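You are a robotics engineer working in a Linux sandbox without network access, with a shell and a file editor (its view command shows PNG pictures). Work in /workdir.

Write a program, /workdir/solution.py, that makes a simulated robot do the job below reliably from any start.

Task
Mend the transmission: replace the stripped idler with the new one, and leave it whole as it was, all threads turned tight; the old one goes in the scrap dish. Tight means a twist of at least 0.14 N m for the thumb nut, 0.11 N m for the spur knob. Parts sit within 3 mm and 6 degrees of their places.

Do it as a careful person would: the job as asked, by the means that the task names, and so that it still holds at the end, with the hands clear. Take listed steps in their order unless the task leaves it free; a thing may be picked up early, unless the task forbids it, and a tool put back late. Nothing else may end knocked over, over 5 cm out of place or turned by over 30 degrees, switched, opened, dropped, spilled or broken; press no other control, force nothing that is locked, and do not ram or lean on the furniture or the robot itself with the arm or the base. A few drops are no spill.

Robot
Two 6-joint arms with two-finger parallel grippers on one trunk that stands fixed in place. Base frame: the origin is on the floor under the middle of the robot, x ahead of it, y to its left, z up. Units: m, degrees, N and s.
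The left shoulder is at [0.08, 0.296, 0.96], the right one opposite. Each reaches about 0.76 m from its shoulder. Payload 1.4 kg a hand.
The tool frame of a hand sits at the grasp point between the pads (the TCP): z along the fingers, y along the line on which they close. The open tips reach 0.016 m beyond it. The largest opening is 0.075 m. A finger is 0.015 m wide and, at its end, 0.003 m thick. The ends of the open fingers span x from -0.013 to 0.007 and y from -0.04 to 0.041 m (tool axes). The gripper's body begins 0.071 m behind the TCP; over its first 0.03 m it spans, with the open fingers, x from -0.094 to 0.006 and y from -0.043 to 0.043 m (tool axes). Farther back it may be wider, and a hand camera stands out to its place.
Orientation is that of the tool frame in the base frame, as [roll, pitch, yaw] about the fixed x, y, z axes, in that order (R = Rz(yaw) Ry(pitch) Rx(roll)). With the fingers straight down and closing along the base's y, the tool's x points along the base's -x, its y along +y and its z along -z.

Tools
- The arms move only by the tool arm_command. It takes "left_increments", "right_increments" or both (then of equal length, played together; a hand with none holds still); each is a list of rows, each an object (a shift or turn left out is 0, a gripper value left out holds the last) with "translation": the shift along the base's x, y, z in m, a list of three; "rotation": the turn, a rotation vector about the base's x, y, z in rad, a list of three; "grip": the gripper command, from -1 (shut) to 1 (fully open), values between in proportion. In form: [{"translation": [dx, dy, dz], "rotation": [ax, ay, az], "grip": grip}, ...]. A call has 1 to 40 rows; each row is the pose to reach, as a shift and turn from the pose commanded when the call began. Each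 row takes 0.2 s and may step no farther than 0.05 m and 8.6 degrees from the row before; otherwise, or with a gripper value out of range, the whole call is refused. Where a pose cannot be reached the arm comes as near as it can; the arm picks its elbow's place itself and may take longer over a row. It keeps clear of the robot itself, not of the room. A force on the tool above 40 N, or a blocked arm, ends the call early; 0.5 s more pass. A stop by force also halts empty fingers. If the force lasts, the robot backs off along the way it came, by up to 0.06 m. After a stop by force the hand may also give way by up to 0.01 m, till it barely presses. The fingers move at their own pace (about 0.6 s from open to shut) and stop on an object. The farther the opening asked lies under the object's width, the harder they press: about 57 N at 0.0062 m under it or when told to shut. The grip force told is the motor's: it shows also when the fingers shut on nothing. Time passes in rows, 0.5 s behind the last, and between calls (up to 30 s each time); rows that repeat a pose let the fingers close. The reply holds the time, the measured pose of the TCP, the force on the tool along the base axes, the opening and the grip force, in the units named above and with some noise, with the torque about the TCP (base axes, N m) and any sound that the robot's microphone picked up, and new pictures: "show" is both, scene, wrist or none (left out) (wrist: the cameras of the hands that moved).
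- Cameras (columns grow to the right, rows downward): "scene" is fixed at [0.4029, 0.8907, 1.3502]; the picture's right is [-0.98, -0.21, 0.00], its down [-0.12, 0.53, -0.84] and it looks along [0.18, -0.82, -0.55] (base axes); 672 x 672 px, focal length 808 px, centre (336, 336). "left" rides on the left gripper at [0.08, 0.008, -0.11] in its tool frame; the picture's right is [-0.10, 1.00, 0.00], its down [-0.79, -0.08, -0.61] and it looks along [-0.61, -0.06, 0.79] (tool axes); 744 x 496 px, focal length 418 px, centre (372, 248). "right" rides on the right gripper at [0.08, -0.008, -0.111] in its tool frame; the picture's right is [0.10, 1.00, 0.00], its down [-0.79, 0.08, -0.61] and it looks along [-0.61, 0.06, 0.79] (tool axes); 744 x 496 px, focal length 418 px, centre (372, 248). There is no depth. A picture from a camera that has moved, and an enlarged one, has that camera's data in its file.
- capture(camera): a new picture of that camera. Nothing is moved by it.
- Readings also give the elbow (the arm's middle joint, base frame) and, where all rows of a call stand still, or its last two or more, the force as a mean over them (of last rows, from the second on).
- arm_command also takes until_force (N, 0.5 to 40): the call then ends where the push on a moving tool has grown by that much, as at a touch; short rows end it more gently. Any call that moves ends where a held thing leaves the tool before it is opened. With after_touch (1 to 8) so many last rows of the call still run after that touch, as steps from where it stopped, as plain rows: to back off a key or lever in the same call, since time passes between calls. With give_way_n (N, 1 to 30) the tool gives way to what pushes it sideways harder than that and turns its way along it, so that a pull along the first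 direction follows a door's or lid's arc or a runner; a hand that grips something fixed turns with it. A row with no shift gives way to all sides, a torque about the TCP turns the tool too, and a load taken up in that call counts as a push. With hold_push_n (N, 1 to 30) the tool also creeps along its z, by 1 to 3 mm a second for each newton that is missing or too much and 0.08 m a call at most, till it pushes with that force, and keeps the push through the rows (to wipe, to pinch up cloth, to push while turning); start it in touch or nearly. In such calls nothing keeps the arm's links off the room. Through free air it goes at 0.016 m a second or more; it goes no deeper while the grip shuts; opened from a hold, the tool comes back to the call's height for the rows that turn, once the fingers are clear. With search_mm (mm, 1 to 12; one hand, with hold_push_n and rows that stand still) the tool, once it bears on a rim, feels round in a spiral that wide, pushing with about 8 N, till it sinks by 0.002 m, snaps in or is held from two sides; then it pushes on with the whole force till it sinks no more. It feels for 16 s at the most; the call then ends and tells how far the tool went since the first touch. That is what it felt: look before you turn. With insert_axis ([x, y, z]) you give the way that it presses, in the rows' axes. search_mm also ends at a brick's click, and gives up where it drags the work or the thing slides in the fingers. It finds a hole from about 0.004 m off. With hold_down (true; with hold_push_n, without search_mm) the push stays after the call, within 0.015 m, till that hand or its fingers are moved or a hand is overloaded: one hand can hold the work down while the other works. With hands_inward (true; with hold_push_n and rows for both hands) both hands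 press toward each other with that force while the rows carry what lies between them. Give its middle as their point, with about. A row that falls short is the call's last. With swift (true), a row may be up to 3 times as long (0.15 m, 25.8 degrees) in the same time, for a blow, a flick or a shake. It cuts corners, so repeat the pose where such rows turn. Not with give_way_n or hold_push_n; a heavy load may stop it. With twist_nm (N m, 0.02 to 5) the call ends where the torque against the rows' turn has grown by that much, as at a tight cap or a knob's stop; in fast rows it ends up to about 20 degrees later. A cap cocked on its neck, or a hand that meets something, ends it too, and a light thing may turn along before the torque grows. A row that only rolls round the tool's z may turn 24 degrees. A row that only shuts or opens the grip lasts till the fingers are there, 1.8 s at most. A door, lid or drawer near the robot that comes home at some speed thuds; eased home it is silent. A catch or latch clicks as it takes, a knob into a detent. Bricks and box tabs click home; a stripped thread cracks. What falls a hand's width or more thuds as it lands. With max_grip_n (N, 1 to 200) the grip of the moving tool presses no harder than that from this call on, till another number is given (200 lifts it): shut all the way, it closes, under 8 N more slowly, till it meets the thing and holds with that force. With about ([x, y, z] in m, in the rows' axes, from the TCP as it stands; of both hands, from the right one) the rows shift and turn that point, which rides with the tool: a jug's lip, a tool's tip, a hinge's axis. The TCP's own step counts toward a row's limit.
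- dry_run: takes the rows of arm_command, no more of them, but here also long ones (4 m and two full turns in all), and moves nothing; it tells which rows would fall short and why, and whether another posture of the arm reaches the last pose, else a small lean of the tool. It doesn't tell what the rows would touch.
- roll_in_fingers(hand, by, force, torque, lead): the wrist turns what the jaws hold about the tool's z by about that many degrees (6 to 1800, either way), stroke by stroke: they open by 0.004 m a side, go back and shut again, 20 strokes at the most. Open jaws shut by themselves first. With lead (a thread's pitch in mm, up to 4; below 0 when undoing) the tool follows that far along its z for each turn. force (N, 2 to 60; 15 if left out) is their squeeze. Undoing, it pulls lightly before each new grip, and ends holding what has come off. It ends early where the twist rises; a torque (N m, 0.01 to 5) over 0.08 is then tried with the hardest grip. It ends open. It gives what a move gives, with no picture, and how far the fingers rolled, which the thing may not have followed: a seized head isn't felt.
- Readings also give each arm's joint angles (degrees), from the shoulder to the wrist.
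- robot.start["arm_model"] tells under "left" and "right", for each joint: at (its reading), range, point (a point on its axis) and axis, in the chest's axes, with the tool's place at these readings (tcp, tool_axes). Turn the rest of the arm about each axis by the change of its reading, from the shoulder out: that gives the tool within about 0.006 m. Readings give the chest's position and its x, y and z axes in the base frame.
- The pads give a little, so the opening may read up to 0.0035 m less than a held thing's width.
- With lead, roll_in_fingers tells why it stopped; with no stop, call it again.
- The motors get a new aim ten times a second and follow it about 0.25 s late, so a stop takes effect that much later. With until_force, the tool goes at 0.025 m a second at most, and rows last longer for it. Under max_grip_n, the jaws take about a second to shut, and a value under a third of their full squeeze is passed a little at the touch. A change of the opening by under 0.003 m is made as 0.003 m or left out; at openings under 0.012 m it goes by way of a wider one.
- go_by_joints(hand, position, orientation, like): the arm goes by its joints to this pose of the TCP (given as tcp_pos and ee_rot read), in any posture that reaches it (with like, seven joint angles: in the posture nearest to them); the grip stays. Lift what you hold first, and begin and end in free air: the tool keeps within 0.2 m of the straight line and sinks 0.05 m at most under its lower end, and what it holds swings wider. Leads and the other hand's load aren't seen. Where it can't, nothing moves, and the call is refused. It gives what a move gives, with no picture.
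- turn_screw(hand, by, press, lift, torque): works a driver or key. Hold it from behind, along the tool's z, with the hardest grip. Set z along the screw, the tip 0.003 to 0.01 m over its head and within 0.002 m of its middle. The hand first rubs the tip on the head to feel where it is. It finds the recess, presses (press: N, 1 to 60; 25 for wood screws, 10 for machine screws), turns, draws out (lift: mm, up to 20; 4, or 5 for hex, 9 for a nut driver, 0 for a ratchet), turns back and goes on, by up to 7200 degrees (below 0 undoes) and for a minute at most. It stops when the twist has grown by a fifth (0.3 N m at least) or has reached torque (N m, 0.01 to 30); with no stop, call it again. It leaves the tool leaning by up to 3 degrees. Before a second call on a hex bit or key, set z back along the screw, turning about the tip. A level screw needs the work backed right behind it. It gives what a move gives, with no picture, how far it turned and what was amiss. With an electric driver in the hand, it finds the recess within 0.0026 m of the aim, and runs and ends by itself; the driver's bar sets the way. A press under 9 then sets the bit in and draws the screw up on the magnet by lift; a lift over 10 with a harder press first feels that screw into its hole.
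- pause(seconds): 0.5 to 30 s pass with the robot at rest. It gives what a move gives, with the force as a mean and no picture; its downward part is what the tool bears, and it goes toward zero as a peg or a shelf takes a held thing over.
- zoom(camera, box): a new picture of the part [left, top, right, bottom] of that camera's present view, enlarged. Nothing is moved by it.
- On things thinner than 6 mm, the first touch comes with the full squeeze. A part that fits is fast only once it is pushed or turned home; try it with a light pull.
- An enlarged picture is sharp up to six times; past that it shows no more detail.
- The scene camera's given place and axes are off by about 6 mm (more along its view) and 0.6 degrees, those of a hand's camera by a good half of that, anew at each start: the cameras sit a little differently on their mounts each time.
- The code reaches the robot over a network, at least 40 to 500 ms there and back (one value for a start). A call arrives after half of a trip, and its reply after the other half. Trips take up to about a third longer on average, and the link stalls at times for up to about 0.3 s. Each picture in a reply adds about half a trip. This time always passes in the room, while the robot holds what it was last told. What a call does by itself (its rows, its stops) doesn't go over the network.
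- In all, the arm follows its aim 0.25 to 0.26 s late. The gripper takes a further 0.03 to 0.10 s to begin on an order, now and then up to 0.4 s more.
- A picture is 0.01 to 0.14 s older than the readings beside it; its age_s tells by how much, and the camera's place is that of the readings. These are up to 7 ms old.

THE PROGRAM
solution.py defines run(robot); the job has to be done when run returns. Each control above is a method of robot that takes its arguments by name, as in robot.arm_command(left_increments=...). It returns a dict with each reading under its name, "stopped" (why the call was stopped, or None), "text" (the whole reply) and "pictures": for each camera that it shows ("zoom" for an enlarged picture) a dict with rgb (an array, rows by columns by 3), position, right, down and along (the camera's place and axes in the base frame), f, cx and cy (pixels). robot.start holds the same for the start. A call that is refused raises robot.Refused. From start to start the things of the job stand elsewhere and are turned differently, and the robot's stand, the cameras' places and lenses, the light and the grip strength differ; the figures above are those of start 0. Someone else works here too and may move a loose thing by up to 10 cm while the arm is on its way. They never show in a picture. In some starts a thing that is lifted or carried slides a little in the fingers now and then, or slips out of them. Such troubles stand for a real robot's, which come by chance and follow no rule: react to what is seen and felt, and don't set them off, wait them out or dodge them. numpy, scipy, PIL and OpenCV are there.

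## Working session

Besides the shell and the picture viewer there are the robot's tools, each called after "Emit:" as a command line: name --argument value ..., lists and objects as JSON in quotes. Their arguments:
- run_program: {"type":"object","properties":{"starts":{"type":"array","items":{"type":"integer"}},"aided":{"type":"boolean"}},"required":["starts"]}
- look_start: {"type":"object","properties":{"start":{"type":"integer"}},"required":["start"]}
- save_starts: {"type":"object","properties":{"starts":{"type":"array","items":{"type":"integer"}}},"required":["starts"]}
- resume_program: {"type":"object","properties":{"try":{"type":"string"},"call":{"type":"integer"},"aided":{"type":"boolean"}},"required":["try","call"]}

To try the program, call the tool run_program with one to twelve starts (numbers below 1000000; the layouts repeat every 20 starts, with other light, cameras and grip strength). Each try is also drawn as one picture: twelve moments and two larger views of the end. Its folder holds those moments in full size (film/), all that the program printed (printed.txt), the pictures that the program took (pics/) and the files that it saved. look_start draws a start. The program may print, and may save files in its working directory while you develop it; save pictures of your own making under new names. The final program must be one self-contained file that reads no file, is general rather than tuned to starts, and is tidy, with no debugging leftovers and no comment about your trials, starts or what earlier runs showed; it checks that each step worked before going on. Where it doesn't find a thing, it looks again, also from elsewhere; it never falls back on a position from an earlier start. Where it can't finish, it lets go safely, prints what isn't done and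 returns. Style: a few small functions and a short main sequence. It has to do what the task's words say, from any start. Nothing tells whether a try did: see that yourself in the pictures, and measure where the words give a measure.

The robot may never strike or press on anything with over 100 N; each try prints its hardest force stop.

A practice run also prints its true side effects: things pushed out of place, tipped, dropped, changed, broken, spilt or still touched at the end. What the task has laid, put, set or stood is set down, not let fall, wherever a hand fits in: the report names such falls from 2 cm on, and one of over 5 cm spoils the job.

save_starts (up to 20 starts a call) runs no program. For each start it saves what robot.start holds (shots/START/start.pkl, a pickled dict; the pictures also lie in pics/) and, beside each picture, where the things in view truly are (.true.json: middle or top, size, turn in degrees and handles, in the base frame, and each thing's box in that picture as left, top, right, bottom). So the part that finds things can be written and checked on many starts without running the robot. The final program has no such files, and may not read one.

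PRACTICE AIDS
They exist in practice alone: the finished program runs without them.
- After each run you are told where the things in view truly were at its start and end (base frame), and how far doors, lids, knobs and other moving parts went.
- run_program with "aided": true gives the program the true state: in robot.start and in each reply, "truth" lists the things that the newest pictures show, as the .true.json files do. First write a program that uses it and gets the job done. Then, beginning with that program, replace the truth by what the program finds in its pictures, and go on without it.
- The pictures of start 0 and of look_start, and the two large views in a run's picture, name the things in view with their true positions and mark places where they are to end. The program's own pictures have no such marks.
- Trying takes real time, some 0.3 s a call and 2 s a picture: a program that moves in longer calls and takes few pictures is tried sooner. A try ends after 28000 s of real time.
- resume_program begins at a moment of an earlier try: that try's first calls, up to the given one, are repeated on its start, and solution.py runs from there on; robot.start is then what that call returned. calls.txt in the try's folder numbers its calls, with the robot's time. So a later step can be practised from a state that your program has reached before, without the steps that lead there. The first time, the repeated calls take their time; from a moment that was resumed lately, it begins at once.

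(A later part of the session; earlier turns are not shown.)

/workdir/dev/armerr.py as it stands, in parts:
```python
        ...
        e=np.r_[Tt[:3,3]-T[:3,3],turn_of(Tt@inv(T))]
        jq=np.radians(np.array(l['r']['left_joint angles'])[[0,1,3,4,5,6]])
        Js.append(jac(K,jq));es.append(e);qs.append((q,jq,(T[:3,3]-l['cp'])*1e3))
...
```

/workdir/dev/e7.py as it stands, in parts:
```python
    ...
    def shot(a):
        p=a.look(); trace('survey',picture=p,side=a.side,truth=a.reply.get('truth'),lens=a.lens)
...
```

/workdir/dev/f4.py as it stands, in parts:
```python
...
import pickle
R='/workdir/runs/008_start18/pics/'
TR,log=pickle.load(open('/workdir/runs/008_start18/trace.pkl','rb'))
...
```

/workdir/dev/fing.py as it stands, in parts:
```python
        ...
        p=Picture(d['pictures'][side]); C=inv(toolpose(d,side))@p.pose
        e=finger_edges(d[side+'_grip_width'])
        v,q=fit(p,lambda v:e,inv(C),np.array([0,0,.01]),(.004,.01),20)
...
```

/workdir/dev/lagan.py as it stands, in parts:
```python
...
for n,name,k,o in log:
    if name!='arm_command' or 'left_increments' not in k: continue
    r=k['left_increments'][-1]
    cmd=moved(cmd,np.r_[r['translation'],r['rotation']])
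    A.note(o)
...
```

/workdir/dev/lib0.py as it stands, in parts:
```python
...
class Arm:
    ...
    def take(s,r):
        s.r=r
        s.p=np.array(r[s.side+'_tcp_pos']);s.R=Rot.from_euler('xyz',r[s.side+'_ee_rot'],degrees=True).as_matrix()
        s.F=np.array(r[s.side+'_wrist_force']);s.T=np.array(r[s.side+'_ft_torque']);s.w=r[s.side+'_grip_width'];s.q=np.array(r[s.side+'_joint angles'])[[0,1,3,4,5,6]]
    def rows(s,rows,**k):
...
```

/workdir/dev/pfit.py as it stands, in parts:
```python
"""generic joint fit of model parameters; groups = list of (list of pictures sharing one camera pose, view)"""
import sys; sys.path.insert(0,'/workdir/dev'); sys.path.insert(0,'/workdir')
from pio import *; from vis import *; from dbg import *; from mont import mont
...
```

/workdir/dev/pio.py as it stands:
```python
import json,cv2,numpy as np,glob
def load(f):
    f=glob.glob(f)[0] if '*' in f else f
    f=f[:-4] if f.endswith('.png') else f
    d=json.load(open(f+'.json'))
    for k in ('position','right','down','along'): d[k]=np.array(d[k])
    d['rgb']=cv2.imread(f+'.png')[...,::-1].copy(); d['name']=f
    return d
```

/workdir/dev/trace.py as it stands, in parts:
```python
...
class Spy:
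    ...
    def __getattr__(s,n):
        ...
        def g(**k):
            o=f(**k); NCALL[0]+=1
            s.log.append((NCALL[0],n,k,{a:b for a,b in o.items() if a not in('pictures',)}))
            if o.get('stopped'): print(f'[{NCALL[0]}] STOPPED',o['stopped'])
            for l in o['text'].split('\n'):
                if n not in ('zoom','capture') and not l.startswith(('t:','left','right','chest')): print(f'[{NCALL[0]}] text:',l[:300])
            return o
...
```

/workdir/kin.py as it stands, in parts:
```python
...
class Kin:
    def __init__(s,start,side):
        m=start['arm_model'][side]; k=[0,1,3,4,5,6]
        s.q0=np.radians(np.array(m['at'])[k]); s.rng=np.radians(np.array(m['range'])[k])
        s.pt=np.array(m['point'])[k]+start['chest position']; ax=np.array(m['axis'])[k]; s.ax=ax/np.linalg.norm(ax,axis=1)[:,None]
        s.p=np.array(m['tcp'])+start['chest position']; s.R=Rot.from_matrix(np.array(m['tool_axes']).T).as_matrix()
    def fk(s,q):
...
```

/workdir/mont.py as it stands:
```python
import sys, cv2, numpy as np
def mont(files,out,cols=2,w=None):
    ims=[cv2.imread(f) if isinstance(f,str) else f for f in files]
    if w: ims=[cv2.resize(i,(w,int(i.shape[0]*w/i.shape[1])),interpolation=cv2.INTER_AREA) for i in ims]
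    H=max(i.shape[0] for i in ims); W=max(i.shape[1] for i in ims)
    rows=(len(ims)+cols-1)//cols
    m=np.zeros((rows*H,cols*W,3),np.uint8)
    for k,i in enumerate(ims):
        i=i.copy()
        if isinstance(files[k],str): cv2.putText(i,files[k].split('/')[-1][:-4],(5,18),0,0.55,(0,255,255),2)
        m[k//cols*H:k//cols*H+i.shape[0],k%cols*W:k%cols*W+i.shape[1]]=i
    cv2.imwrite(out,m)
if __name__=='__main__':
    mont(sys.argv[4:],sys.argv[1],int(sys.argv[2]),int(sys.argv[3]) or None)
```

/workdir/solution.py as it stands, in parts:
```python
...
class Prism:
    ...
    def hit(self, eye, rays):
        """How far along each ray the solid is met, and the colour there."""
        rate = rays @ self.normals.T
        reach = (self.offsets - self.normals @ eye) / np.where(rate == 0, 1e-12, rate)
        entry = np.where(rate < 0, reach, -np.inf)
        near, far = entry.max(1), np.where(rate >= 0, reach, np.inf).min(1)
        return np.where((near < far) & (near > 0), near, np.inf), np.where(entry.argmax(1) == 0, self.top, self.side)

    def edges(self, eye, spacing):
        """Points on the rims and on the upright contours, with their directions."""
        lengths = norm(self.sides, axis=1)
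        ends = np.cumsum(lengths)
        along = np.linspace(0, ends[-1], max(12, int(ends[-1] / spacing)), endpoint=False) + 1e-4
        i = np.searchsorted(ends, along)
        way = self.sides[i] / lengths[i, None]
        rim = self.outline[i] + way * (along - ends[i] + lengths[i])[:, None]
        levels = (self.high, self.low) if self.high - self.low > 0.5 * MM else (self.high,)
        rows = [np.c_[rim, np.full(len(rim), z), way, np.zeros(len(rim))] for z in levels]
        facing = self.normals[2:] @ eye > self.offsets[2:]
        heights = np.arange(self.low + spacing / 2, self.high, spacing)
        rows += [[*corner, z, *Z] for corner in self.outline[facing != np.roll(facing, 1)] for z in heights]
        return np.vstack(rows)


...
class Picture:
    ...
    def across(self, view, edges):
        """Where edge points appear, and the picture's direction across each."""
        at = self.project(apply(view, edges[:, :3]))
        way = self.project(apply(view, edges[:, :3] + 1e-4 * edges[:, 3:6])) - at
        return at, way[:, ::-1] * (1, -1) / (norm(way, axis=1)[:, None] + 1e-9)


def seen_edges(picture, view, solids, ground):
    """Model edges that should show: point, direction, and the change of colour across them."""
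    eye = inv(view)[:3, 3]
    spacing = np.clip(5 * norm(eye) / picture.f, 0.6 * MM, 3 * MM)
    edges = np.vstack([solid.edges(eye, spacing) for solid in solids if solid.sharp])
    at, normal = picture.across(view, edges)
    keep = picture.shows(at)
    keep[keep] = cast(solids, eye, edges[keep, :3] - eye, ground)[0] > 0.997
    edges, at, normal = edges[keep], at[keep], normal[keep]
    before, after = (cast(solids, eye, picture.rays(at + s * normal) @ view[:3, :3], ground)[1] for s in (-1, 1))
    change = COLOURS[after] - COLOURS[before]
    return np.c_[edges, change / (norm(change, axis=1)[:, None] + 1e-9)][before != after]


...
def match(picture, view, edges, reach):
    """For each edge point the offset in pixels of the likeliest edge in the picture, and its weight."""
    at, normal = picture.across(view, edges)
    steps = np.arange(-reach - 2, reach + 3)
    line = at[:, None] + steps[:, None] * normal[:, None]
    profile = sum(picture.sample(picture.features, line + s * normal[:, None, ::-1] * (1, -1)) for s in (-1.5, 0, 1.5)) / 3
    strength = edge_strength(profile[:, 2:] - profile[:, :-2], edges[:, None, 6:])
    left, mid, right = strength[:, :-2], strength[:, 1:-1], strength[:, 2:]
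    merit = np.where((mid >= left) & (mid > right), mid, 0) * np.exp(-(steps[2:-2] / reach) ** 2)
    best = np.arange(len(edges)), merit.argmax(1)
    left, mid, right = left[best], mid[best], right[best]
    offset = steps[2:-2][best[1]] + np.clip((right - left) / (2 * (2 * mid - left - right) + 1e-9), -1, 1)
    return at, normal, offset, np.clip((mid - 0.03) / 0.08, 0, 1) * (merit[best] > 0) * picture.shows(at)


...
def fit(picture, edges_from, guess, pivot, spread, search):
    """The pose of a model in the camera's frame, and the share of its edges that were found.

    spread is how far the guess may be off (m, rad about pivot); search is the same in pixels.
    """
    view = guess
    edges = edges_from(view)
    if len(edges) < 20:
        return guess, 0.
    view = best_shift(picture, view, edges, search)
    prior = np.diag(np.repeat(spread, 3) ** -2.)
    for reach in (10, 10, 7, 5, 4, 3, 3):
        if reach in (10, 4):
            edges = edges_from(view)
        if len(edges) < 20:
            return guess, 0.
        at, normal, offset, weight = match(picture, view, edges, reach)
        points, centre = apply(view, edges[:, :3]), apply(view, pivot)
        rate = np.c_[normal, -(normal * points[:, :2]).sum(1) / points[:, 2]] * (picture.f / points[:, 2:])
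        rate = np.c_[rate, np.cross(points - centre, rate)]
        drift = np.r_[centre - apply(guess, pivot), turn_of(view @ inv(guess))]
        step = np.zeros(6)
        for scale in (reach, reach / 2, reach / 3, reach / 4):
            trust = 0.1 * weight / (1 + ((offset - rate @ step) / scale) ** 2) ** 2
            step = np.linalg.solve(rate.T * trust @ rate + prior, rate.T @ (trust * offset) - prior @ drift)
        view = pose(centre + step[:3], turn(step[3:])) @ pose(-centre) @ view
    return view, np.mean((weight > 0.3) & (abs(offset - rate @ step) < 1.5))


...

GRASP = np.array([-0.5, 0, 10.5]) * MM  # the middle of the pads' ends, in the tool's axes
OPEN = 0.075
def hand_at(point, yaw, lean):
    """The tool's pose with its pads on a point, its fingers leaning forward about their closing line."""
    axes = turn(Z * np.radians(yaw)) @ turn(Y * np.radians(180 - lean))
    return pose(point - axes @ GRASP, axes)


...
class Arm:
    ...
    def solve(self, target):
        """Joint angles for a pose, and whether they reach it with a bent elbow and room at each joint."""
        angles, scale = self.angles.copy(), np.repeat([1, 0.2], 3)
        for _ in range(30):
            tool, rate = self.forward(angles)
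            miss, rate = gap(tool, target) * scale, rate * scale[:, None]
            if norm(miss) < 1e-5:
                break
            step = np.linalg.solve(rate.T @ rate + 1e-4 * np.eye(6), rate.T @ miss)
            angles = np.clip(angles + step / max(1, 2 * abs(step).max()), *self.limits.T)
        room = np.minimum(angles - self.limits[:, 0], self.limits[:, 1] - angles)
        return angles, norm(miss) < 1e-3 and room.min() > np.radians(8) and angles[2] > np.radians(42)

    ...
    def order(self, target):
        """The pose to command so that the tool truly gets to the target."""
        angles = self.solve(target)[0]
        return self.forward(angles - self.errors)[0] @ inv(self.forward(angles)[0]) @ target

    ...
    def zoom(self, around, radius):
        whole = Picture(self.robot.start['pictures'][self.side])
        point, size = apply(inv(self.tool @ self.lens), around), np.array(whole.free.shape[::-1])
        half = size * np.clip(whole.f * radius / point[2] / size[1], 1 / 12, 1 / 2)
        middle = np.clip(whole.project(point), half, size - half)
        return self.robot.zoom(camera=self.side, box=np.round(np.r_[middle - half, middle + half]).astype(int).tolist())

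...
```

View /tmp/m1.png

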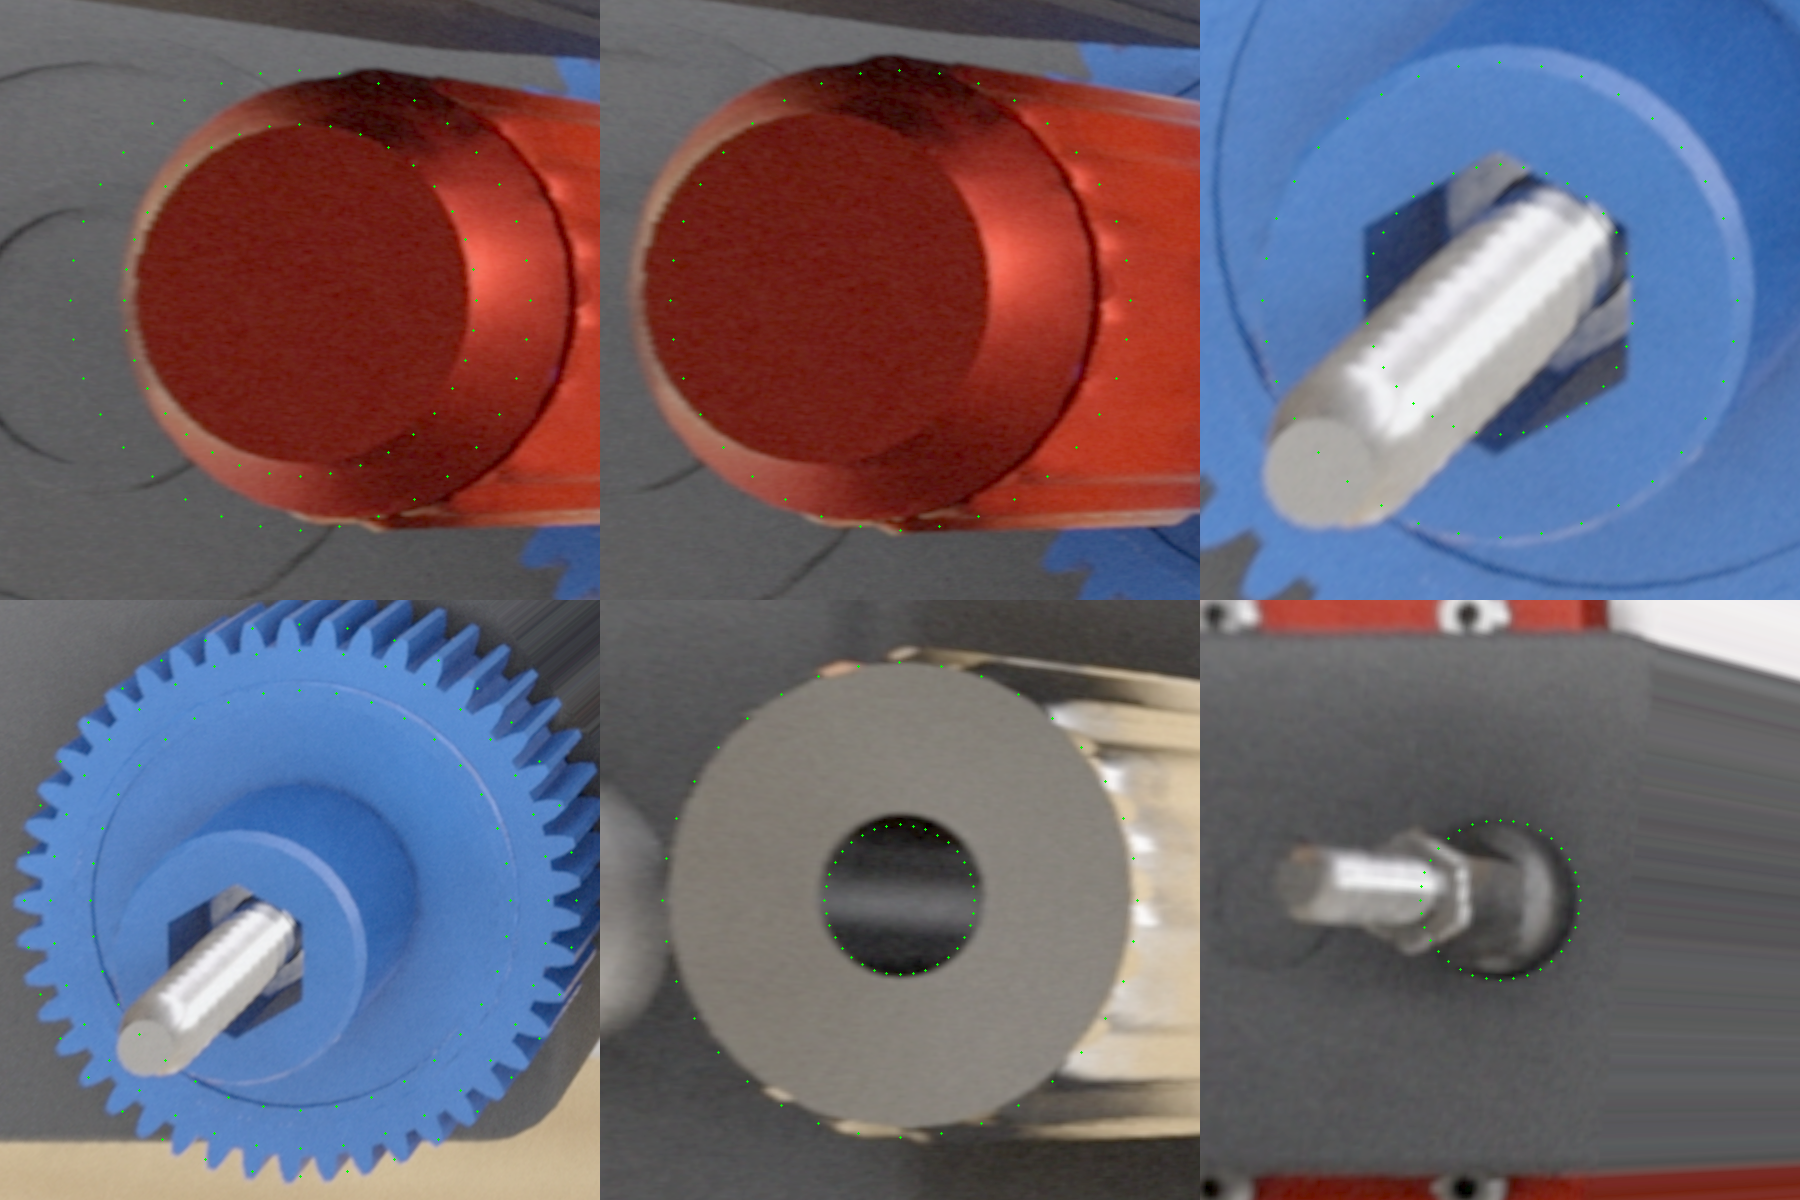

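```bash
cd /workdir; mkdir -p old; cp dev/vis.py dev/arm.py dev/trace.py old/; cat > dev/vis.py <<'EOF'
"""Replaces the stripped idler of the transmission and puts the transmission together again.

Shapes are given in mm; all else is in m. Poses are 4 x 4 matrices in the gearbox's frame, whose origin lies on the
table under the middle of the cover, with y toward the shaft and z up.
"""
import cv2
import numpy as np
from scipy.spatial.transform import Rotation

MM = 1e-3
X, Y, Z = np.eye(3)
inv, norm = np.linalg.inv, np.linalg.norm


class Mishap(Exception):
    """A step went wrong in a way that another try may mend."""


# ---------------------------------------------------------------- poses

def pose(position=(0, 0, 0), rotation=np.eye(3)):
    matrix = np.eye(4)
    matrix[:3, :3], matrix[:3, 3] = rotation, position
    return matrix


def turn(vector):
    return Rotation.from_rotvec(vector).as_matrix()


def turn_of(matrix):
    return Rotation.from_matrix(matrix[:3, :3]).as_rotvec()


def spin(degrees):
    return pose(rotation=turn(Z * np.radians(degrees)))


def spin_of(matrix):
    return np.degrees(np.arctan2(-matrix[0, 1], matrix[1, 1]))


def apply(matrix, points):
    return np.asarray(points) @ matrix[:3, :3].T + matrix[:3, 3]


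def shifted(matrix, by):
    return pose(by) @ matrix


def turned(matrix, about, degrees):
    return pose(about) @ spin(degrees) @ pose(-about) @ matrix


def gap(start, end):
    return np.r_[end[:3, 3] - start[:3, 3], turn_of(end @ inv(start))]


def moved(matrix, by):
    return pose(matrix[:3, 3] + by[:3], turn(by[3:]) @ matrix[:3, :3])


# ---------------------------------------------------------------- shapes

WOOD, GREY, BLACK, RED, BLUE, WHITE, HOLE, BRASS, SHINY = range(9)
# lightness, red against green, yellow against blue
COLOURS = np.array([(0, .2, .55), (0, 0, 0), (-1.2, 0, 0), (-.6, 1.6, .8), (-.8, -.7, -1.1),
                    (.2, 0, .05), (-1.8, 0, 0), (-.5, .3, .9), (np.nan,) * 3])
NEVER, NEAR, FAR, ALWAYS = range(4)  # from where a solid's edges can be relied on


class Prism:
    """An upright convex solid with the colours of its top and its sides."""

    def __init__(self, outline, low, high, top, side=None, seen=ALWAYS):
        self.outline, self.low, self.high = np.array(outline) * MM, low * MM, high * MM
        self.top, self.side, self.seen = top, top if side is None else side, seen
        self.sides = np.roll(self.outline, -1, 0) - self.outline
        outward = self.sides[:, ::-1] * (1, -1) / norm(self.sides, axis=1)[:, None]
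        self.normals = np.vstack([Z, -Z, np.c_[outward, np.zeros(len(outward))]])
        self.offsets = np.r_[self.high, -self.low, (outward * self.outline).sum(1)]

    def placed(self, place):
        outline = apply(place, np.c_[self.outline, np.zeros(len(self.outline))])[:, :2]
        return Prism(outline / MM, (self.low + place[2, 3]) / MM, (self.high + place[2, 3]) / MM,
                     self.top, self.side, self.seen)

    def corners(self):
        return np.vstack([np.c_[self.outline, np.full(len(self.outline), z)] for z in (self.low, self.high)])

    def covers(self, points, margin):
        """Whether any of the points lies in the solid, under it or within the margin of that."""
        return np.delete(points @ self.normals.T - self.offsets < margin, 1, axis=1).all(1).any()

    def hit(self, eye, rays):
        """How far along each ray the solid is met, and the colour there."""
        rate = rays @ self.normals.T
        reach = (self.offsets - self.normals @ eye) / np.where(rate == 0, 1e-12, rate)
        entry = np.where(rate < 0, reach, -np.inf)
        near, far = entry.max(1), np.where(rate >= 0, reach, np.inf).min(1)
        return np.where((near < far) & (near > 0), near, np.inf), np.where(entry.argmax(1) == 0, self.top, self.side)

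    def edges(self, eye, spacing):
        """Points on the rims and on the upright contours, with their directions."""
        lengths = norm(self.sides, axis=1)
        ends = np.cumsum(lengths)
        along = np.linspace(0, ends[-1], max(12, int(ends[-1] / spacing)), endpoint=False) + 1e-4
        i = np.searchsorted(ends, along)
        way = self.sides[i] / lengths[i, None]
        rim = self.outline[i] + way * (along - ends[i] + lengths[i])[:, None]
        levels = (self.high, self.low) if self.high - self.low > 0.5 * MM else (self.high,)
        rows = [np.c_[rim, np.full(len(rim), z), way, np.zeros(len(rim))] for z in levels]
        facing = self.normals[2:] @ eye > self.offsets[2:]
        heights = np.arange(self.low + spacing / 2, self.high, spacing)
        rows += [[*corner, z, *Z] for corner in self.outline[facing != np.roll(facing, 1)] for z in heights]
        return np.vstack(rows)


SIGNS = ((1, 1), (-1, 1), (-1, -1), (1, -1))


def block(x, y, half_x, half_y, *rest, radius=0., **more):
    steps = np.linspace(0, 90, 5) if radius else [45]
    return Prism([(x + sx * (half_x - radius) + radius * np.cos(a), y + sy * (half_y - radius) + radius * np.sin(a))
                  for k, (sx, sy) in enumerate(SIGNS) for a in np.radians(np.add(steps, 90 * k))], *rest, **more)


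def disc(x, y, radius, *rest, sides=32, **more):
    angles = np.linspace(0, 2 * np.pi, sides, endpoint=False)
    return Prism(np.c_[x + radius * np.cos(angles), y + radius * np.sin(angles)], *rest, **more)


def mark(x, y, radius, z, colour=SHINY, seen=NEAR, **more):
    return disc(x, y, radius, z, z + 0.02, colour, seen=seen, **more)


def cast(solids, eye, rays, ground):
    hits = [solid.hit(eye, rays) for solid in solids]
    depth, colour = np.array([h[0] for h in hits]), np.array([h[1] for h in hits])
    first = depth.argmin(0), np.arange(len(rays))
    return depth[first], np.where(np.isfinite(depth[first]), colour[first], ground)


# ---------------------------------------------------------------- pictures

class Picture:
    def __init__(self, shot):
        self.rgb, self.f = shot['rgb'], shot['f']
        self.centre = np.array([shot['cx'], shot['cy']]) - 0.5
        axes = np.c_[shot['right'], shot['down'], shot['along']]
        self.pose = pose(shot['position'], Rotation.from_matrix(axes).as_matrix())
        smooth = cv2.GaussianBlur(self.rgb.astype(np.float32), (0, 0), 0.8)
        r, g, b = np.moveaxis(smooth / (smooth.mean(2, keepdims=True) + 20), 2, 0)
        light = np.sqrt(smooth.mean(2) / np.percentile(smooth.mean(2), 70))
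        self.features = np.dstack([2.5 * light, r - g, (r + g) / 2 - b]).astype(np.float32)
        self.free = np.ones(self.rgb.shape[:2], np.uint8)

    def project(self, points):
        return self.f * points[..., :2] / np.maximum(points[..., 2:], 1e-3) + self.centre

    def rays(self, pixels):
        pixels = np.asarray(pixels, float)
        return np.concatenate([(pixels - self.centre) / self.f, np.ones_like(pixels[..., :1])], -1)

    def at_height(self, pixel, height):
        ray = self.pose[:3, :3] @ self.rays(pixel)
        return self.pose[:3, 3] + ray * (height - self.pose[2, 3]) / min(ray[2], -1e-3)

    def sample(self, image, pixels):
        pixels = pixels.astype(np.float32)
        return cv2.remap(image, pixels[..., 0], pixels[..., 1], cv2.INTER_LINEAR, borderMode=cv2.BORDER_REPLICATE)

    def shows(self, pixels, margin=3):
        inside = ((pixels > margin) & (pixels < np.array(self.free.shape[::-1]) - margin - 1)).all(-1)
        return inside & (self.sample(self.free, pixels.reshape(1, -1, 2))[0] > 0).reshape(inside.shape)

    def hide(self, points):
        """Masks the hull of points that are given in the camera's frame."""
        hull = cv2.convexHull(np.round(self.project(points).clip(-1e4, 1e4)).astype(np.int32))
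        cv2.fillConvexPoly(self.free, hull, 0)
        cv2.polylines(self.free, [hull], True, 0, int(4 + self.f / 100))

    def across(self, view, edges):
        """Where edge points appear, and the picture's direction across each."""
        at = self.project(apply(view, edges[:, :3]))
        way = self.project(apply(view, edges[:, :3] + 1e-4 * edges[:, 3:6])) - at
        return at, way[:, ::-1] * (1, -1) / (norm(way, axis=1)[:, None] + 1e-9)

    def colours(self):
        """The colour of each pixel, judged against the wood that fills most of the picture's upper half."""
        level = np.log(cv2.GaussianBlur(self.rgb.astype(np.float32), (0, 0), 1.) + 8)
        half = len(level) // 2
        r, g, b = np.moveaxis(level - np.median(level[:half][self.free[:half] > 0], axis=0), 2, 0)
        light, red, yellow = (r + g + b) / 3, r - g, (r + g) / 2 - b
        return np.select([red > 0.45, (yellow < -0.9) & (red < -0.4), (light < -0.3) & (yellow > 0.05), light < -0.65,
                          yellow < -0.22], [RED, BLUE, BRASS, BLACK, WHITE], WOOD)


def seen_edges(picture, view, solids, ground):
    """Model edges that should show: point, direction, and the change of colour across them."""
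    eye = inv(view)[:3, 3]
    pixel = norm(eye) / picture.f
    edges = np.vstack([solid.edges(eye, np.clip(5 * pixel, 0.6 * MM, 3 * MM))
                       for solid in solids if solid.seen & (NEAR if pixel < 0.2 * MM else FAR)])
    at, normal = picture.across(view, edges)
    keep = picture.shows(at)
    keep[keep] = cast(solids, eye, edges[keep, :3] - eye, ground)[0] > 0.997
    edges, at, normal = edges[keep], at[keep], normal[keep]
    before, after = (cast(solids, eye, picture.rays(at + s * normal) @ view[:3, :3], ground)[1] for s in (-1, 1))
    change = COLOURS[after] - COLOURS[before]
    return np.c_[edges, change / (norm(change, axis=1)[:, None] + 1e-9)][change.any(1)]


def edge_strength(slopes, change):
    signed = (slopes * np.nan_to_num(change)).sum(-1)
    return np.where(np.isnan(change[..., 0]), norm(slopes, axis=-1), signed)


def match(picture, view, edges, reach):
    """For each edge point the offset in pixels of the likeliest edge in the picture, and its weight."""
    at, normal = picture.across(view, edges)
    steps = np.arange(-reach - 2, reach + 3)
    line, along = at[:, None] + steps[:, None] * normal[:, None], normal[:, None, ::-1] * (1, -1)
    profile = sum(picture.sample(picture.features, line + s * along) for s in (-1.5, 0, 1.5)) / 3
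    strength = edge_strength(profile[:, 2:] - profile[:, :-2], edges[:, None, 6:])
    left, mid, right = strength[:, :-2], strength[:, 1:-1], strength[:, 2:]
    merit = np.where((mid >= left) & (mid > right), mid, 0) * np.exp(-(steps[2:-2] / reach) ** 2)
    best = np.arange(len(edges)), merit.argmax(1)
    left, mid, right = left[best], mid[best], right[best]
    offset = steps[2:-2][best[1]] + np.clip((right - left) / (2 * (2 * mid - left - right) + 1e-9), -1, 1)
    return at, normal, offset, np.clip((mid - 0.03) / 0.08, 0, 1) * (merit[best] > 0) * picture.shows(at)


def best_shift(picture, view, edges, reach):
    """Turns the camera to the shift of the picture at which the model's edges match best; gives the score too."""
    if len(edges) < 20:
        return -1, view
    at, normal = picture.across(view, edges)
    step = max(1., reach / 16)
    smooth = cv2.GaussianBlur(picture.features, (0, 0), step)
    line = np.arange(-reach, reach + 1, step)
    shifts = np.stack(np.meshgrid(line, line), -1).reshape(-1, 2)
    pick = slice(None, None, 1 + len(at) // 300)
    before, after = (picture.sample(smooth, (at + s * step * normal)[pick, None] + shifts) for s in (-1, 1))
    score = np.tanh(edge_strength(after - before, edges[pick, None, 6:]) / 0.3).mean(0)
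    shift = shifts[(score - 0.03 * (norm(shifts, axis=1) / reach) ** 2).argmax()]
    old, new = picture.rays([at.mean(0), at.mean(0) + shift])
    return score.max(), pose(rotation=turn(np.cross(old, new) / norm(old) / norm(new))) @ view


def fit(picture, edges_from, guesses, pivot, spread, search):
    """The pose of a model in the camera's frame, and the share of its edges that were found.

    spread is how far a guess may be off (m, and rad about the pivot); search is the same in pixels.
    """
    starts = [(*best_shift(picture, guess, edges_from(guess), search), guess) for guess in guesses]
    _, view, guess = max(starts, key=lambda start: start[0])
    prior = np.diag(np.repeat(spread, 3) ** -2.)
    for reach in (10, 10, 7, 5, 4, 3, 3):
        if reach in (10, 4):
            edges = edges_from(view)
        if len(edges) < 20:
            return guess, 0.
        at, normal, offset, weight = match(picture, view, edges, reach)
        points, centre = apply(view, edges[:, :3]), apply(view, pivot)
        rate = np.c_[normal, -(normal * points[:, :2]).sum(1) / points[:, 2]] * (picture.f / points[:, 2:])
        rate = np.c_[rate, np.cross(points - centre, rate)]
        drift = np.r_[centre - apply(guess, pivot), turn_of(view @ inv(guess))]
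        step = np.zeros(6)
        for scale in (reach, reach / 2, reach / 3, reach / 4):
            trust = 0.1 * weight / (1 + ((offset - rate @ step) / scale) ** 2) ** 2
            step = np.linalg.solve(rate.T * trust @ rate + prior, rate.T @ (trust * offset) - prior @ drift)
        view = pose(centre + step[:3], turn(step[3:])) @ pose(-centre) @ view
    return view, np.mean((weight > 0.3) & (abs(offset - rate @ step) < 1.5))


def locate(picture, solids, guesses, spread, search, ground=WOOD):
    """Fits solids to the picture from guesses at their pose, which may be off sideways by search (m)."""
    pivot = Z * max(solid.high for solid in solids) * 0.7
    views = [inv(picture.pose) @ guess for guess in guesses]
    view, share = fit(picture, lambda view: seen_edges(picture, view, solids, ground), views, pivot, spread,
                      search * picture.f / norm(apply(views[0], pivot)))
    trace('locate', picture=picture, solids=solids, guesses=guesses, view=view, share=share, pivot=pivot, spread=spread, search=search, ground=ground)  # dev
    return picture.pose @ view, share


def blobs(picture, colour, height, radius):
    """Points of the table above which a patch of about this colour and size shows."""
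    mask = cv2.morphologyEx(((picture.colours() == colour) * picture.free).astype(np.uint8), cv2.MORPH_CLOSE, np.ones((5, 5)))
    _, _, stats, middles = cv2.connectedComponentsWithStats(mask)
    for area, middle in zip(stats[1:, cv2.CC_STAT_AREA], middles[1:]):
        point = picture.at_height(middle, height)
        depth = apply(inv(picture.pose), point)[2]
        if depth < 0.6 and 0.15 < area * (depth / picture.f) ** 2 / (np.pi * radius ** 2) < 2.5:
            yield point * (1, 1, 0)
EOF
cat > dev/things.py <<'EOF'


# ---------------------------------------------------------------- the things

BASE = [block(0, -2, 45.7, 103.7, 0, 7.5, GREY, WOOD), block(0, -5, 39.5, 26.6, 9, 15.8, RED),
        block(0, -5, 27.2, 52.7, 9.3, 24.5, BLACK, radius=6.5), block(0, 0, 9.7, 79.6, 9.3, 24.5, BLACK),
        *(mark(35 * a, 93 * b - 2, 1.5, 10.8, HOLE, ALWAYS, sides=12) for a, b in SIGNS),
        *(disc(0, y, radius, 24, top, SHINY, sides=12, seen=NEVER)
          for y, radius, top in ((70, 3, 56), (-70, 3, 56), (30, 7.5, 49), (30, 5.5, 59), (30, 3, 73))),
        disc(0, -29, 23, 22, 32.2, BRASS, sides=16, seen=NEVER), disc(0, -29, 10, 32, 41.2, BRASS, sides=12, seen=NEVER)]
DISH = [block(0, 0, 45, 60, 0, 25, RED, radius=8)]


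def idler_shape(colour):
    return [disc(0, 0, 14.2, 0, 10, colour, seen=FAR), disc(0, 0, 7.5, 10, 18.9, colour, seen=FAR),
            mark(0, 0, 7.1, 18.94), mark(0, 0, 5.54, 18.97), mark(0, 0, 3.1, 19, HOLE, ALWAYS)]


class Part:
    """A part's shape about the middle of its foot, its seat, how it is held, and where it is now.

    post is the height at which its foot meets what it goes over; period is the turn after which it fits again.
    """

    def __init__(self, name, solids, colour, seat, post, grasp, width, yaws, period=0, threaded=False, fitted=True):
        self.name, self.solids, self.colour, self.yaws = name, solids, colour, yaws
        self.seat, self.post, self.grasp, self.width = pose(np.array(seat) * MM), post * MM, grasp * MM * Z, width * MM
        self.period, self.threaded = period, threaded
        self.corners = np.vstack([solid.corners() for solid in solids])
        self.radius = norm(self.corners[:, :2], axis=1).max()
        self.opening = min(self.width + 14 * MM, OPEN)
        self.fitted, self.place = fitted, self.seat if fitted else None

    def placed(self):
        return [solid.placed(self.place) for solid in self.solids]


def make_parts():
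    around, along = range(-90, 46, 15), (-90, -80, 90)
    knob = [disc(0, 0, 11.6, 0, 11.5, RED, seen=FAR), disc(0, 0, 8.4, 11.5, 14, RED, seen=FAR),
            mark(0, 0, 11.2, 11.5), mark(0, 0, 8.4, 14)]
    spur = [disc(0, 0, 22.3, 0, 6, BLUE, seen=FAR), disc(0, 0, 10, 6, 13.9, BLUE, seen=FAR),
            mark(0, 0, 17.6, 6), mark(0, 0, 9.5, 13.97, BLUE), mark(0, 0, 6.06, 14, HOLE, sides=6)]
    nut = [disc(0, 0, 9.5, 4.3, 14.9, WHITE, WOOD, seen=FAR), mark(0, 0, 9.25, 14.97), mark(0, 0, 3.25, 15, HOLE, ALWAYS)]
    cover = [block(0, -5, 27.2, 52.7, 0.5, 20.1, BLACK, radius=6.5), block(0, 0, 9.7, 79.6, 0.5, 21, BLACK)]
    return [Part('spur knob', knob, RED, (0, 30, 63), 73, 8, 22.8, around, threaded=True),
            Part('spur gear', spur, BLUE, (0, 30, 49), 59, 14, 18.3, (-60, -45, -30, -15, 0), period=60),
            Part('near thumb nut', nut, WHITE, (0, 70, 46), 56, 10, 19, around, threaded=True),
            Part('far thumb nut', nut, WHITE, (0, -70, 46), 56, 10, 19, around, threaded=True),
            Part('cover', cover, BLACK, (0, 0, 25), 56, 13, 54.7, (-90, 90), period=360),
            Part('stripped idler', idler_shape(BRASS), BRASS, (0, 7, 22.2), 39, 18, 14, along),
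            Part('new idler', idler_shape(WHITE), WHITE, (0, 7, 22.2), 39, 18, 14, along, fitted=False)]
EOF
cat > dev/arm.py <<'EOF'


# ---------------------------------------------------------------- the arm

TABLE = 0.74  # a first guess at the table's height; the gearbox gives the true one
OPEN = 0.075
GRASP = np.array([-0.5, 0, 10.5]) * MM  # the middle of the pads' ends, in the tool's axes
# A finger's contour as its camera sees it, and its root, in the tool's axes with y counted from the pad.
FINGER = np.array([(-31, 0, -18.8), (-24.5, 0, -8.5), (-19, 0, .3), (-9.5, 0, 11.6), (-5, 0, 15.8), (5, 0, 16),
                   (5, 3.1, 16), (5, 7.5, -9), (5, 13.8, -25.6), (5, 20.4, -42)]) * MM
ROOT = np.array([(-60, 0, -60), (5, 26, -58)]) * MM
BODY = np.array([(x, y, -55) for x in (-94, -69, -44, -19, 6) for y in range(-90, 91, 15)]) * MM
CAMERA = np.array([(x, y, -90) for x in range(20, 111, 15) for y in range(-30, 31, 15)]) * MM


def hand_at(point, yaw, lean):
    """The tool's pose with its pads on a point, its fingers leaning forward about their closing line."""
    axes = turn(Z * np.radians(yaw)) @ turn(Y * np.radians(180 - lean))
    return pose(point - axes @ GRASP, axes)


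def finger_edges(width):
    rows = []
    for side in (-1, 1):
        line = (FINGER + Y * width / 2) * (1, side, 1)
        for a, b in zip(line, line[1:]):
            count = int(norm(b - a) / (0.8 * MM))
            rows += [[*(a + (b - a) * (i + .5) / count), *(side * (b - a) / norm(b - a)), 1, 0, 0] for i in range(count)]
    return np.array(rows)


class Arm:
    """One arm, with what its camera has shown of the joints' errors. Its poses are true ones, not readings."""

    def __init__(self, robot, side):
        self.robot, self.side = robot, side
        model, chest = robot.start['arm_model'][side], np.array(robot.start['chest position'])
        self.joints = [i for i, axis in enumerate(model['axis']) if any(axis)]
        self.rest, self.limits = (np.radians(model[key])[self.joints] for key in ('at', 'range'))
        self.points, self.axes = np.array(model['point'])[self.joints] + chest, np.array(model['axis'])[self.joints]
        self.rest_pose = pose(model['tcp'] + chest, Rotation.from_matrix(np.transpose(model['tool_axes'])).as_matrix())
        self.errors, self.box, self.knows_box = np.zeros(6), pose(TABLE * Z), False
        self.doubt = np.diag(np.r_[np.full(6, 0.03), 0.05, 0.05, 0.02, 0.1] ** 2)
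        self.part, self.held, self.lean = None, None, 0
        self.note(robot.start)
        self.command, self.aim = self.read, self.tool
        picture = Picture(robot.start['pictures'][side])
        self.f, self.size = picture.f, np.array(picture.free.shape[::-1])
        self.lens, self.knows_lens = inv(self.read) @ picture.pose, False
        self.find_lens(picture)

    def note(self, reply):
        self.reply = reply  # dev
        read = {key[len(self.side) + 1:]: value for key, value in reply.items() if key.startswith(self.side)}
        self.read = pose(read['tcp_pos'], Rotation.from_euler('xyz', read['ee_rot'], degrees=True).as_matrix())
        self.angles = np.radians(read['joint angles'])[self.joints]
        self.width, self.twist = read['grip_width'], read['ft_torque'][2]

    def forward(self, angles):
        """The tool's pose in the base frame at these joint angles, and how it moves with each."""
        chain, points, axes = np.eye(4), [], []
        for point, axis, angle in zip(self.points, self.axes, angles - self.rest):
            points.append(apply(chain, point))
            axes.append(chain[:3, :3] @ axis)
            chain = chain @ pose(point, turn(axis * angle)) @ pose(-point)
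        tool = chain @ self.rest_pose
        return tool, np.c_[np.cross(axes, tool[:3, 3] - points), axes].T

    def solve(self, target):
        """Joint angles for a pose, and whether they reach it with a bent elbow and room at each joint."""
        angles, scale = self.rest.copy(), np.repeat([1, 0.2], 3)
        for _ in range(20):
            tool, rate = self.forward(angles)
            miss, rate = gap(tool, self.box @ target) * scale, rate * scale[:, None]
            if norm(miss) < 1e-4:
                break
            step = np.linalg.solve(rate.T @ rate + 1e-4 * np.eye(6), rate.T @ miss)
            angles = np.clip(angles + step / max(1, 2 * abs(step).max()), *self.limits.T)
        room = np.minimum(angles - self.errors - self.limits[:, 0], self.limits[:, 1] - angles + self.errors)
        return angles, norm(miss) < 1e-3 and room.min() > np.radians(5) and angles[2] > np.radians(42)

    def reaches(self, *targets):
        return all(self.solve(target)[1] for target in targets)

    @property
    def tool(self):
        return inv(self.box) @ self.forward(self.angles + self.errors)[0] @ inv(self.forward(self.angles)[0]) @ self.read

    @property
    def load(self):
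        return self.tool @ self.held

    def order(self, target):
        """The pose to command so that the tool truly gets to the target."""
        angles = self.solve(target)[0]
        return self.forward(angles - self.errors)[0] @ inv(self.forward(angles)[0]) @ self.box @ target

    def go(self, *steps, speed=1., **options):
        """Runs through steps, each a pose for the tool or an opening of the jaws."""
        rows, last = [], self.command
        for step in steps:
            if np.ndim(step):
                way, self.aim = gap(last, self.order(step)), step
                count = int(max(norm(way[:3]) / 0.04, norm(way[3:]) / 0.145) / speed) + 1
                rows += [(moved(last, way * (i + 1) / count), {}) for i in range(count)]
                last = rows[-1][0]
            else:
                rows.append((last, {'grip': 2 * step / OPEN - 1}))
        for first in range(0, len(rows), 40):
            batch = [(gap(self.command, at), more) for at, more in rows[first:first + 40]]
            increments = [{'translation': way[:3].tolist(), 'rotation': way[3:].tolist(), **more} for way, more in batch]
            reply = self.robot.arm_command(**{self.side + '_increments': increments}, **options)
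            self.note(reply)
            self.command = moved(self.command, batch[-1][0])
            if reply['stopped']:
                self.command, self.aim = self.read, self.tool
                raise Mishap(f'the {self.side} arm was stopped: {reply["stopped"]}')
        if self.part and self.width < 0.6 * self.part.width:
            raise Mishap(f'the {self.part.name} is not in the fingers')

    def settle(self, target, within=MM, tries=6, axes=(1, 1, 1)):
        """Nudges the aim until the tool is at the target despite sag and friction."""
        for _ in range(tries):
            miss = gap(self.tool, target) * (*axes, 1, 1, 1)
            if norm(miss * np.repeat([1, 0.04], 3)) < within:
                break
            self.go(moved(self.aim, 0.8 * miss))

    def look(self, around=None, radius=None):
        """A picture from the hand's camera, enlarged around a point if one is given, with the hand masked."""
        if around is None:
            reply = self.robot.capture(camera=self.side)
        else:
            point = apply(inv(self.tool @ self.lens), around)
            half = self.size * np.clip(self.f * radius / point[2] / self.size[1], 1 / 12, 1 / 2)
            middle = np.clip(self.f * point[:2] / point[2] + self.size / 2, half, self.size - half)
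            reply = self.robot.zoom(camera=self.side, box=np.r_[middle - half, middle + half].round().astype(int).tolist())
        picture = Picture(next(iter(reply['pictures'].values())))
        if around is None and not self.knows_lens:
            self.find_lens(picture)
        picture.pose = self.tool @ self.lens
        picture.hide(apply(inv(self.lens), BODY))
        for side in (-1, 1):
            picture.hide(apply(inv(self.lens), (np.vstack([FINGER, ROOT]) + Y * self.width / 2) * (1, side, 1)))
        return picture

    def find_lens(self, picture):
        """Learns from the fingers' contours where the camera truly sits on the hand."""
        view, share = fit(picture, lambda view: finger_edges(self.width), [inv(self.lens)], GRASP, (4 * MM, 0.001), 40)
        if share > 0.8:
            self.lens, self.knows_lens = inv(view), True

    def learn(self, seen):
        """Updates the joints' errors and the gearbox's pose from where the gearbox seems to be."""
        tool = self.box @ self.tool
        miss = gap(tool, self.box @ inv(seen) @ self.tool)
        rate = np.zeros((6, 10))
        rate[:, :6] = self.forward(self.angles + self.errors)[1]
        rate[:3, 6:9], rate[:, 9] = -np.eye(3), -np.r_[np.cross(Z, (tool - self.box)[:3, 3]), Z]
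        doubt = self.doubt + np.diag(np.r_[np.full(6, 0.003), np.zeros(4)] ** 2)
        gain = doubt @ rate.T @ inv(rate @ doubt @ rate.T + np.diag(np.repeat([0.2 * MM, 0.002], 3) ** 2))
        step, self.doubt = gain @ miss, doubt - gain @ rate @ doubt
        self.errors, self.box = self.errors + step[:6], moved(self.box, np.r_[step[6:9], Z * step[9]])
        self.knows_box = True
EOF
cat > dev/dbg.py <<'EOF'
import sys,pickle,types,json,glob
sys.path.insert(0,'/workdir'); sys.path.insert(0,'/workdir/dev')
from mont import mont
from pio import load
def trace(*a,**k): pass
for _f in ('vis','things','arm','job'):
    try: exec(open(f'/workdir/dev/{_f}.py').read())
    except FileNotFoundError: pass
np.set_printoptions(precision=2,suppress=True,linewidth=200)
def pic_of(t):
    rgb=cv2.imdecode(t['png'],1)[...,::-1].copy(); f,c,P=t['cam']
    p=Picture(dict(rgb=rgb,f=f,cx=c[0]+.5,cy=c[1]+.5,right=P[:3,0],down=P[:3,1],along=P[:3,2],position=P[:3,3]))
    p.free=cv2.imdecode(t['free'],0); return p
def solids_of(t):
    out=[]
    for d in t['solids']: s=Prism.__new__(Prism); s.__dict__.update(d); out.append(s)
    return out
def overlay(pic,view,solids,ground=WOOD,k=1,crop=None,text=''):
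    im=cv2.resize(pic.rgb[...,::-1],None,fx=k,fy=k,interpolation=cv2.INTER_CUBIC)
    im=(255*(im/255.)**0.7).astype(np.uint8)
    m=cv2.resize(pic.free,None,fx=k,fy=k)==0; im[m]=im[m]*0.7
    e=seen_edges(pic,view,solids,ground)
    if len(e):
        at,n,off,w=match(pic,view,e,3)
        for a,o,ww in zip(at,off,w):
            cv2.circle(im,tuple(np.round(((a+.5)*k-.5)*16).astype(int)),16,(0,255,0) if ww>.3 and abs(o)<1.5 else (255,0,255),-1,cv2.LINE_AA,4)
    if crop is not None: im=im[crop[1]*k:crop[3]*k,crop[0]*k:crop[2]*k].copy()
    cv2.putText(im,text,(5,22),0,.7,(0,255,255),2)
    return im
def traces(run): return pickle.load(open(glob.glob(f'/workdir/runs/{run}*/trace.pkl')[0],'rb'))
if __name__=='__main__':
    TR=traces(sys.argv[1])[0]
    ids=[int(a) for a in sys.argv[2:]]
    mont([overlay(pic_of(TR[i]),TR[i]['view'],solids_of(TR[i]),TR[i]['ground'],text=f"#{i} {TR[i]['share']:.2f}") for i in ids],'/tmp/m1.png',min(3,len(ids)) if len(ids)!=4 else 2,744 if len(ids)<=4 else 620)
EOF
cat > /tmp/t.py <<'EOF'
import sys; sys.path.insert(0,'/workdir/dev')
from dbg import *
import time
pal=np.array([(60,90,110),(128,128,128),(0,0,0),(0,0,255),(255,0,0),(255,255,255),(0,0,0),(0,200,255),(0,255,0)],np.uint8)
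ims=[]
parts=make_parts()
for s in range(10):
    TR=traces(f'009_start{s}')[0]
    for k,t in enumerate(TR):
        p=pic_of(t); p.pose=inv(pose(TABLE*Z))@p.pose; p.hide(apply(inv(t['lens']),BODY))
        im=pal[p.colours()]; im[p.free==0]=80
        if k in (1,2) and s in (0,1,4,6,8,9): ims.append(im)
        T={x['name']:x for x in t['truth']}
        out=[]
        for name,col,h,r,solids,spins in (('spur gear',BLUE,.055,.023,BASE+sum((q.placed() for q in parts if q.fitted),[]),range(0,360,15)),('idler',WHITE,.012,.015,parts[-1].solids,[0]),('scrap dish',RED,.015,.055,DISH,range(0,180,15))):
            res=[]
            for b in blobs(p,col,h,r):
                off=pose(-0.03*Y) if col==BLUE else np.eye(4)
                P,q=locate(p,solids,[pose(b)@spin(a)@off for a in spins],(0.01,0.05),0.6*r if col!=BLUE else 0.015)
                d=norm((P@inv(off))[:2,3]-T[name]['centre'][:2])*1e3 if name in T else -1
                res.append(f'{q:.2f}@{d:.0f}')
            out.append(f"{name[:5]}{'*' if name in T else ' '} "+' '.join(res))
        print(s,k,' | '.join(out))
mont(ims,'/tmp/m1.png',4,480)
EOF
time python3 /tmp/t.py
```

```text
0 0 spur * 0.34@88 | idler* 0.12@343 0.45@71 0.39@285 | scrap* 0.86@37
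0 1 spur * 0.28@166 | idler* 0.66@40 0.25@232 0.52@228 | scrap* 0.81@27
0 2 spur * 0.79@25 | idler* 0.41@107 | scrap  0.55@-1
0 3 spur * 0.84@19 0.24@78 | idler* 0.43@85 0.54@30 | scrap* 0.81@14
0 4 spur * 0.85@20 | idler* 0.52@103 0.71@20 0.37@305 | scrap* 0.76@21
1 0 spur * 0.94@12 | idler* 0.78@13 0.52@281 0.00@747 | scrap* 0.64@4
1 1 spur *  | idler* 0.20@145 | scrap* 0.77@5
1 2 spur * 0.93@15 | idler* 0.76@21 0.53@148 0.44@206 | scrap* 0.66@66
1 3 spur * 0.87@15 | idler* 0.29@139 0.37@370 | scrap* 
1 4 spur * 0.88@17 0.26@232 | idler* 0.30@235 | scrap* 0.77@15
2 0 spur * 0.80@40 | idler* 0.75@12 0.42@223 0.37@348 0.12@644 | scrap* 0.86@41
2 1 spur * 0.38@42 | idler* 0.27@196 0.47@222 0.14@414 | scrap* 0.76@17
2 2 spur * 0.89@29 | idler* 0.75@19 0.29@301 | scrap* 0.44@47
2 3 spur * 0.88@13 0.29@129 | idler* 0.00@12 0.40@224 0.52@495 0.00@861 | scrap* 0.56@33
2 4 spur * 0.89@25 0.30@114 | idler* 0.89@8 0.37@204 0.32@226 | scrap* 0.39@28
3 0 spur * 0.38@98 | idler* 0.17@251 0.29@236 | scrap* 0.73@43
3 1 spur *  | idler* 0.61@253 | scrap* 0.89@32
3 2 spur * 0.83@21 | idler* 0.81@16 0.40@216 0.36@261 | scrap* 0.67@26
3 3 spur * 0.84@16 0.25@147 | idler*  | scrap* 0.86@12
3 4 spur * 0.82@21 | idler* 0.38@210 0.33@250 | scrap* 0.95@21
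4 0 spur * 0.91@1 | idler* 0.79@12 0.48@278 0.45@90 0.32@571 | scrap* 0.72@10
4 1 spur * 0.22@198 | idler* 0.12@159 0.82@3 0.48@98 | scrap* 0.73@2
4 2 spur * 0.95@23 | idler* 0.56@202 0.71@59 | scrap  0.39@-1
4 3 spur * 0.91@24 0.31@230 | idler* 0.33@41 0.76@42 0.43@157 | scrap* 0.94@48
4 4 spur * 0.89@29 0.26@197 | idler* 0.71@35 | scrap* 0.74@49
5 0 spur *  | idler* 0.87@108 0.58@260 | scrap* 0.71@78
5 1 spur * 0.21@247 | idler* 0.19@87 0.61@66 | scrap* 0.85@34
5 2 spur * 0.87@20 | idler* 0.29@188 0.55@41 0.66@34 | scrap  0.55@-1
5 3 spur * 0.89@17 0.23@219 | idler* 0.73@21 | scrap* 0.82@31
5 4 spur * 0.89@26 | idler* 0.35@219 0.44@70 0.73@25 | scrap* 0.69@27
6 0 spur * 0.94@3 | idler* 0.76@5 0.00@185 0.52@304 0.19@363 | scrap* 0.30@8
6 1 spur * 0.46@21 0.20@111 0.22@301 | idler* 0.23@155 0.17@790 | scrap* 0.77@15
6 2 spur * 0.85@8 0.26@111 | idler* 0.67@25 0.52@264 0.50@153 | scrap* 0.80@56
6 3 spur * 0.88@11 0.20@121 0.22@290 | idler* 0.35@134 | scrap* 
6 4 spur * 0.88@8 | idler* 0.44@297 | scrap* 0.99@2
7 0 spur * 0.91@23 | idler* 0.77@17 0.22@131 0.48@110 0.48@131 0.41@273 0.60@403 | scrap* 0.72@22
7 1 spur * 0.22@232 | idler* 0.32@102 | scrap* 0.74@7
7 2 spur * 0.89@9 | idler* 0.77@12 0.35@109 | scrap* 0.90@20
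7 3 spur * 0.80@6 0.28@395 | idler* 0.38@106 | scrap* 0.80@17
7 4 spur * 0.86@9 0.31@214 0.25@386 | idler* 0.26@113 0.46@242 0.40@98 | scrap* 0.86@11
8 0 spur * 0.95@2 | idler* 0.81@4 0.53@251 | scrap* 0.66@10
8 1 spur * 0.25@181 0.24@327 | idler*  | scrap* 0.89@2
8 2 spur * 0.88@22 0.28@122 | idler* 0.70@29 | scrap* 0.38@46
8 3 spur * 0.85@22 0.22@133 0.20@273 | idler* 0.35@249 | scrap* 0.83@18
8 4 spur * 0.89@20 | idler* 0.19@233 | scrap* 0.88@19
9 0 spur * 0.94@4 | idler* 0.23@155 0.44@145 | scrap* 0.95@11
9 1 spur * 0.22@202 | idler* 0.36@343 | scrap* 0.90@12
9 2 spur * 0.88@11 0.31@199 | idler* 0.00@9 | scrap* 0.68@12
9 3 spur * 0.88@10 0.25@194 0.21@371 | idler* 0.71@10 0.38@200 | scrap* 0.53@16
9 4 spur * 0.91@12 0.26@218 0.22@266 | idler* 0.74@15 0.47@257 | scrap* 0.74@17
real	2m5.034s
user	2m3.256s
sys	0m2.903s
```

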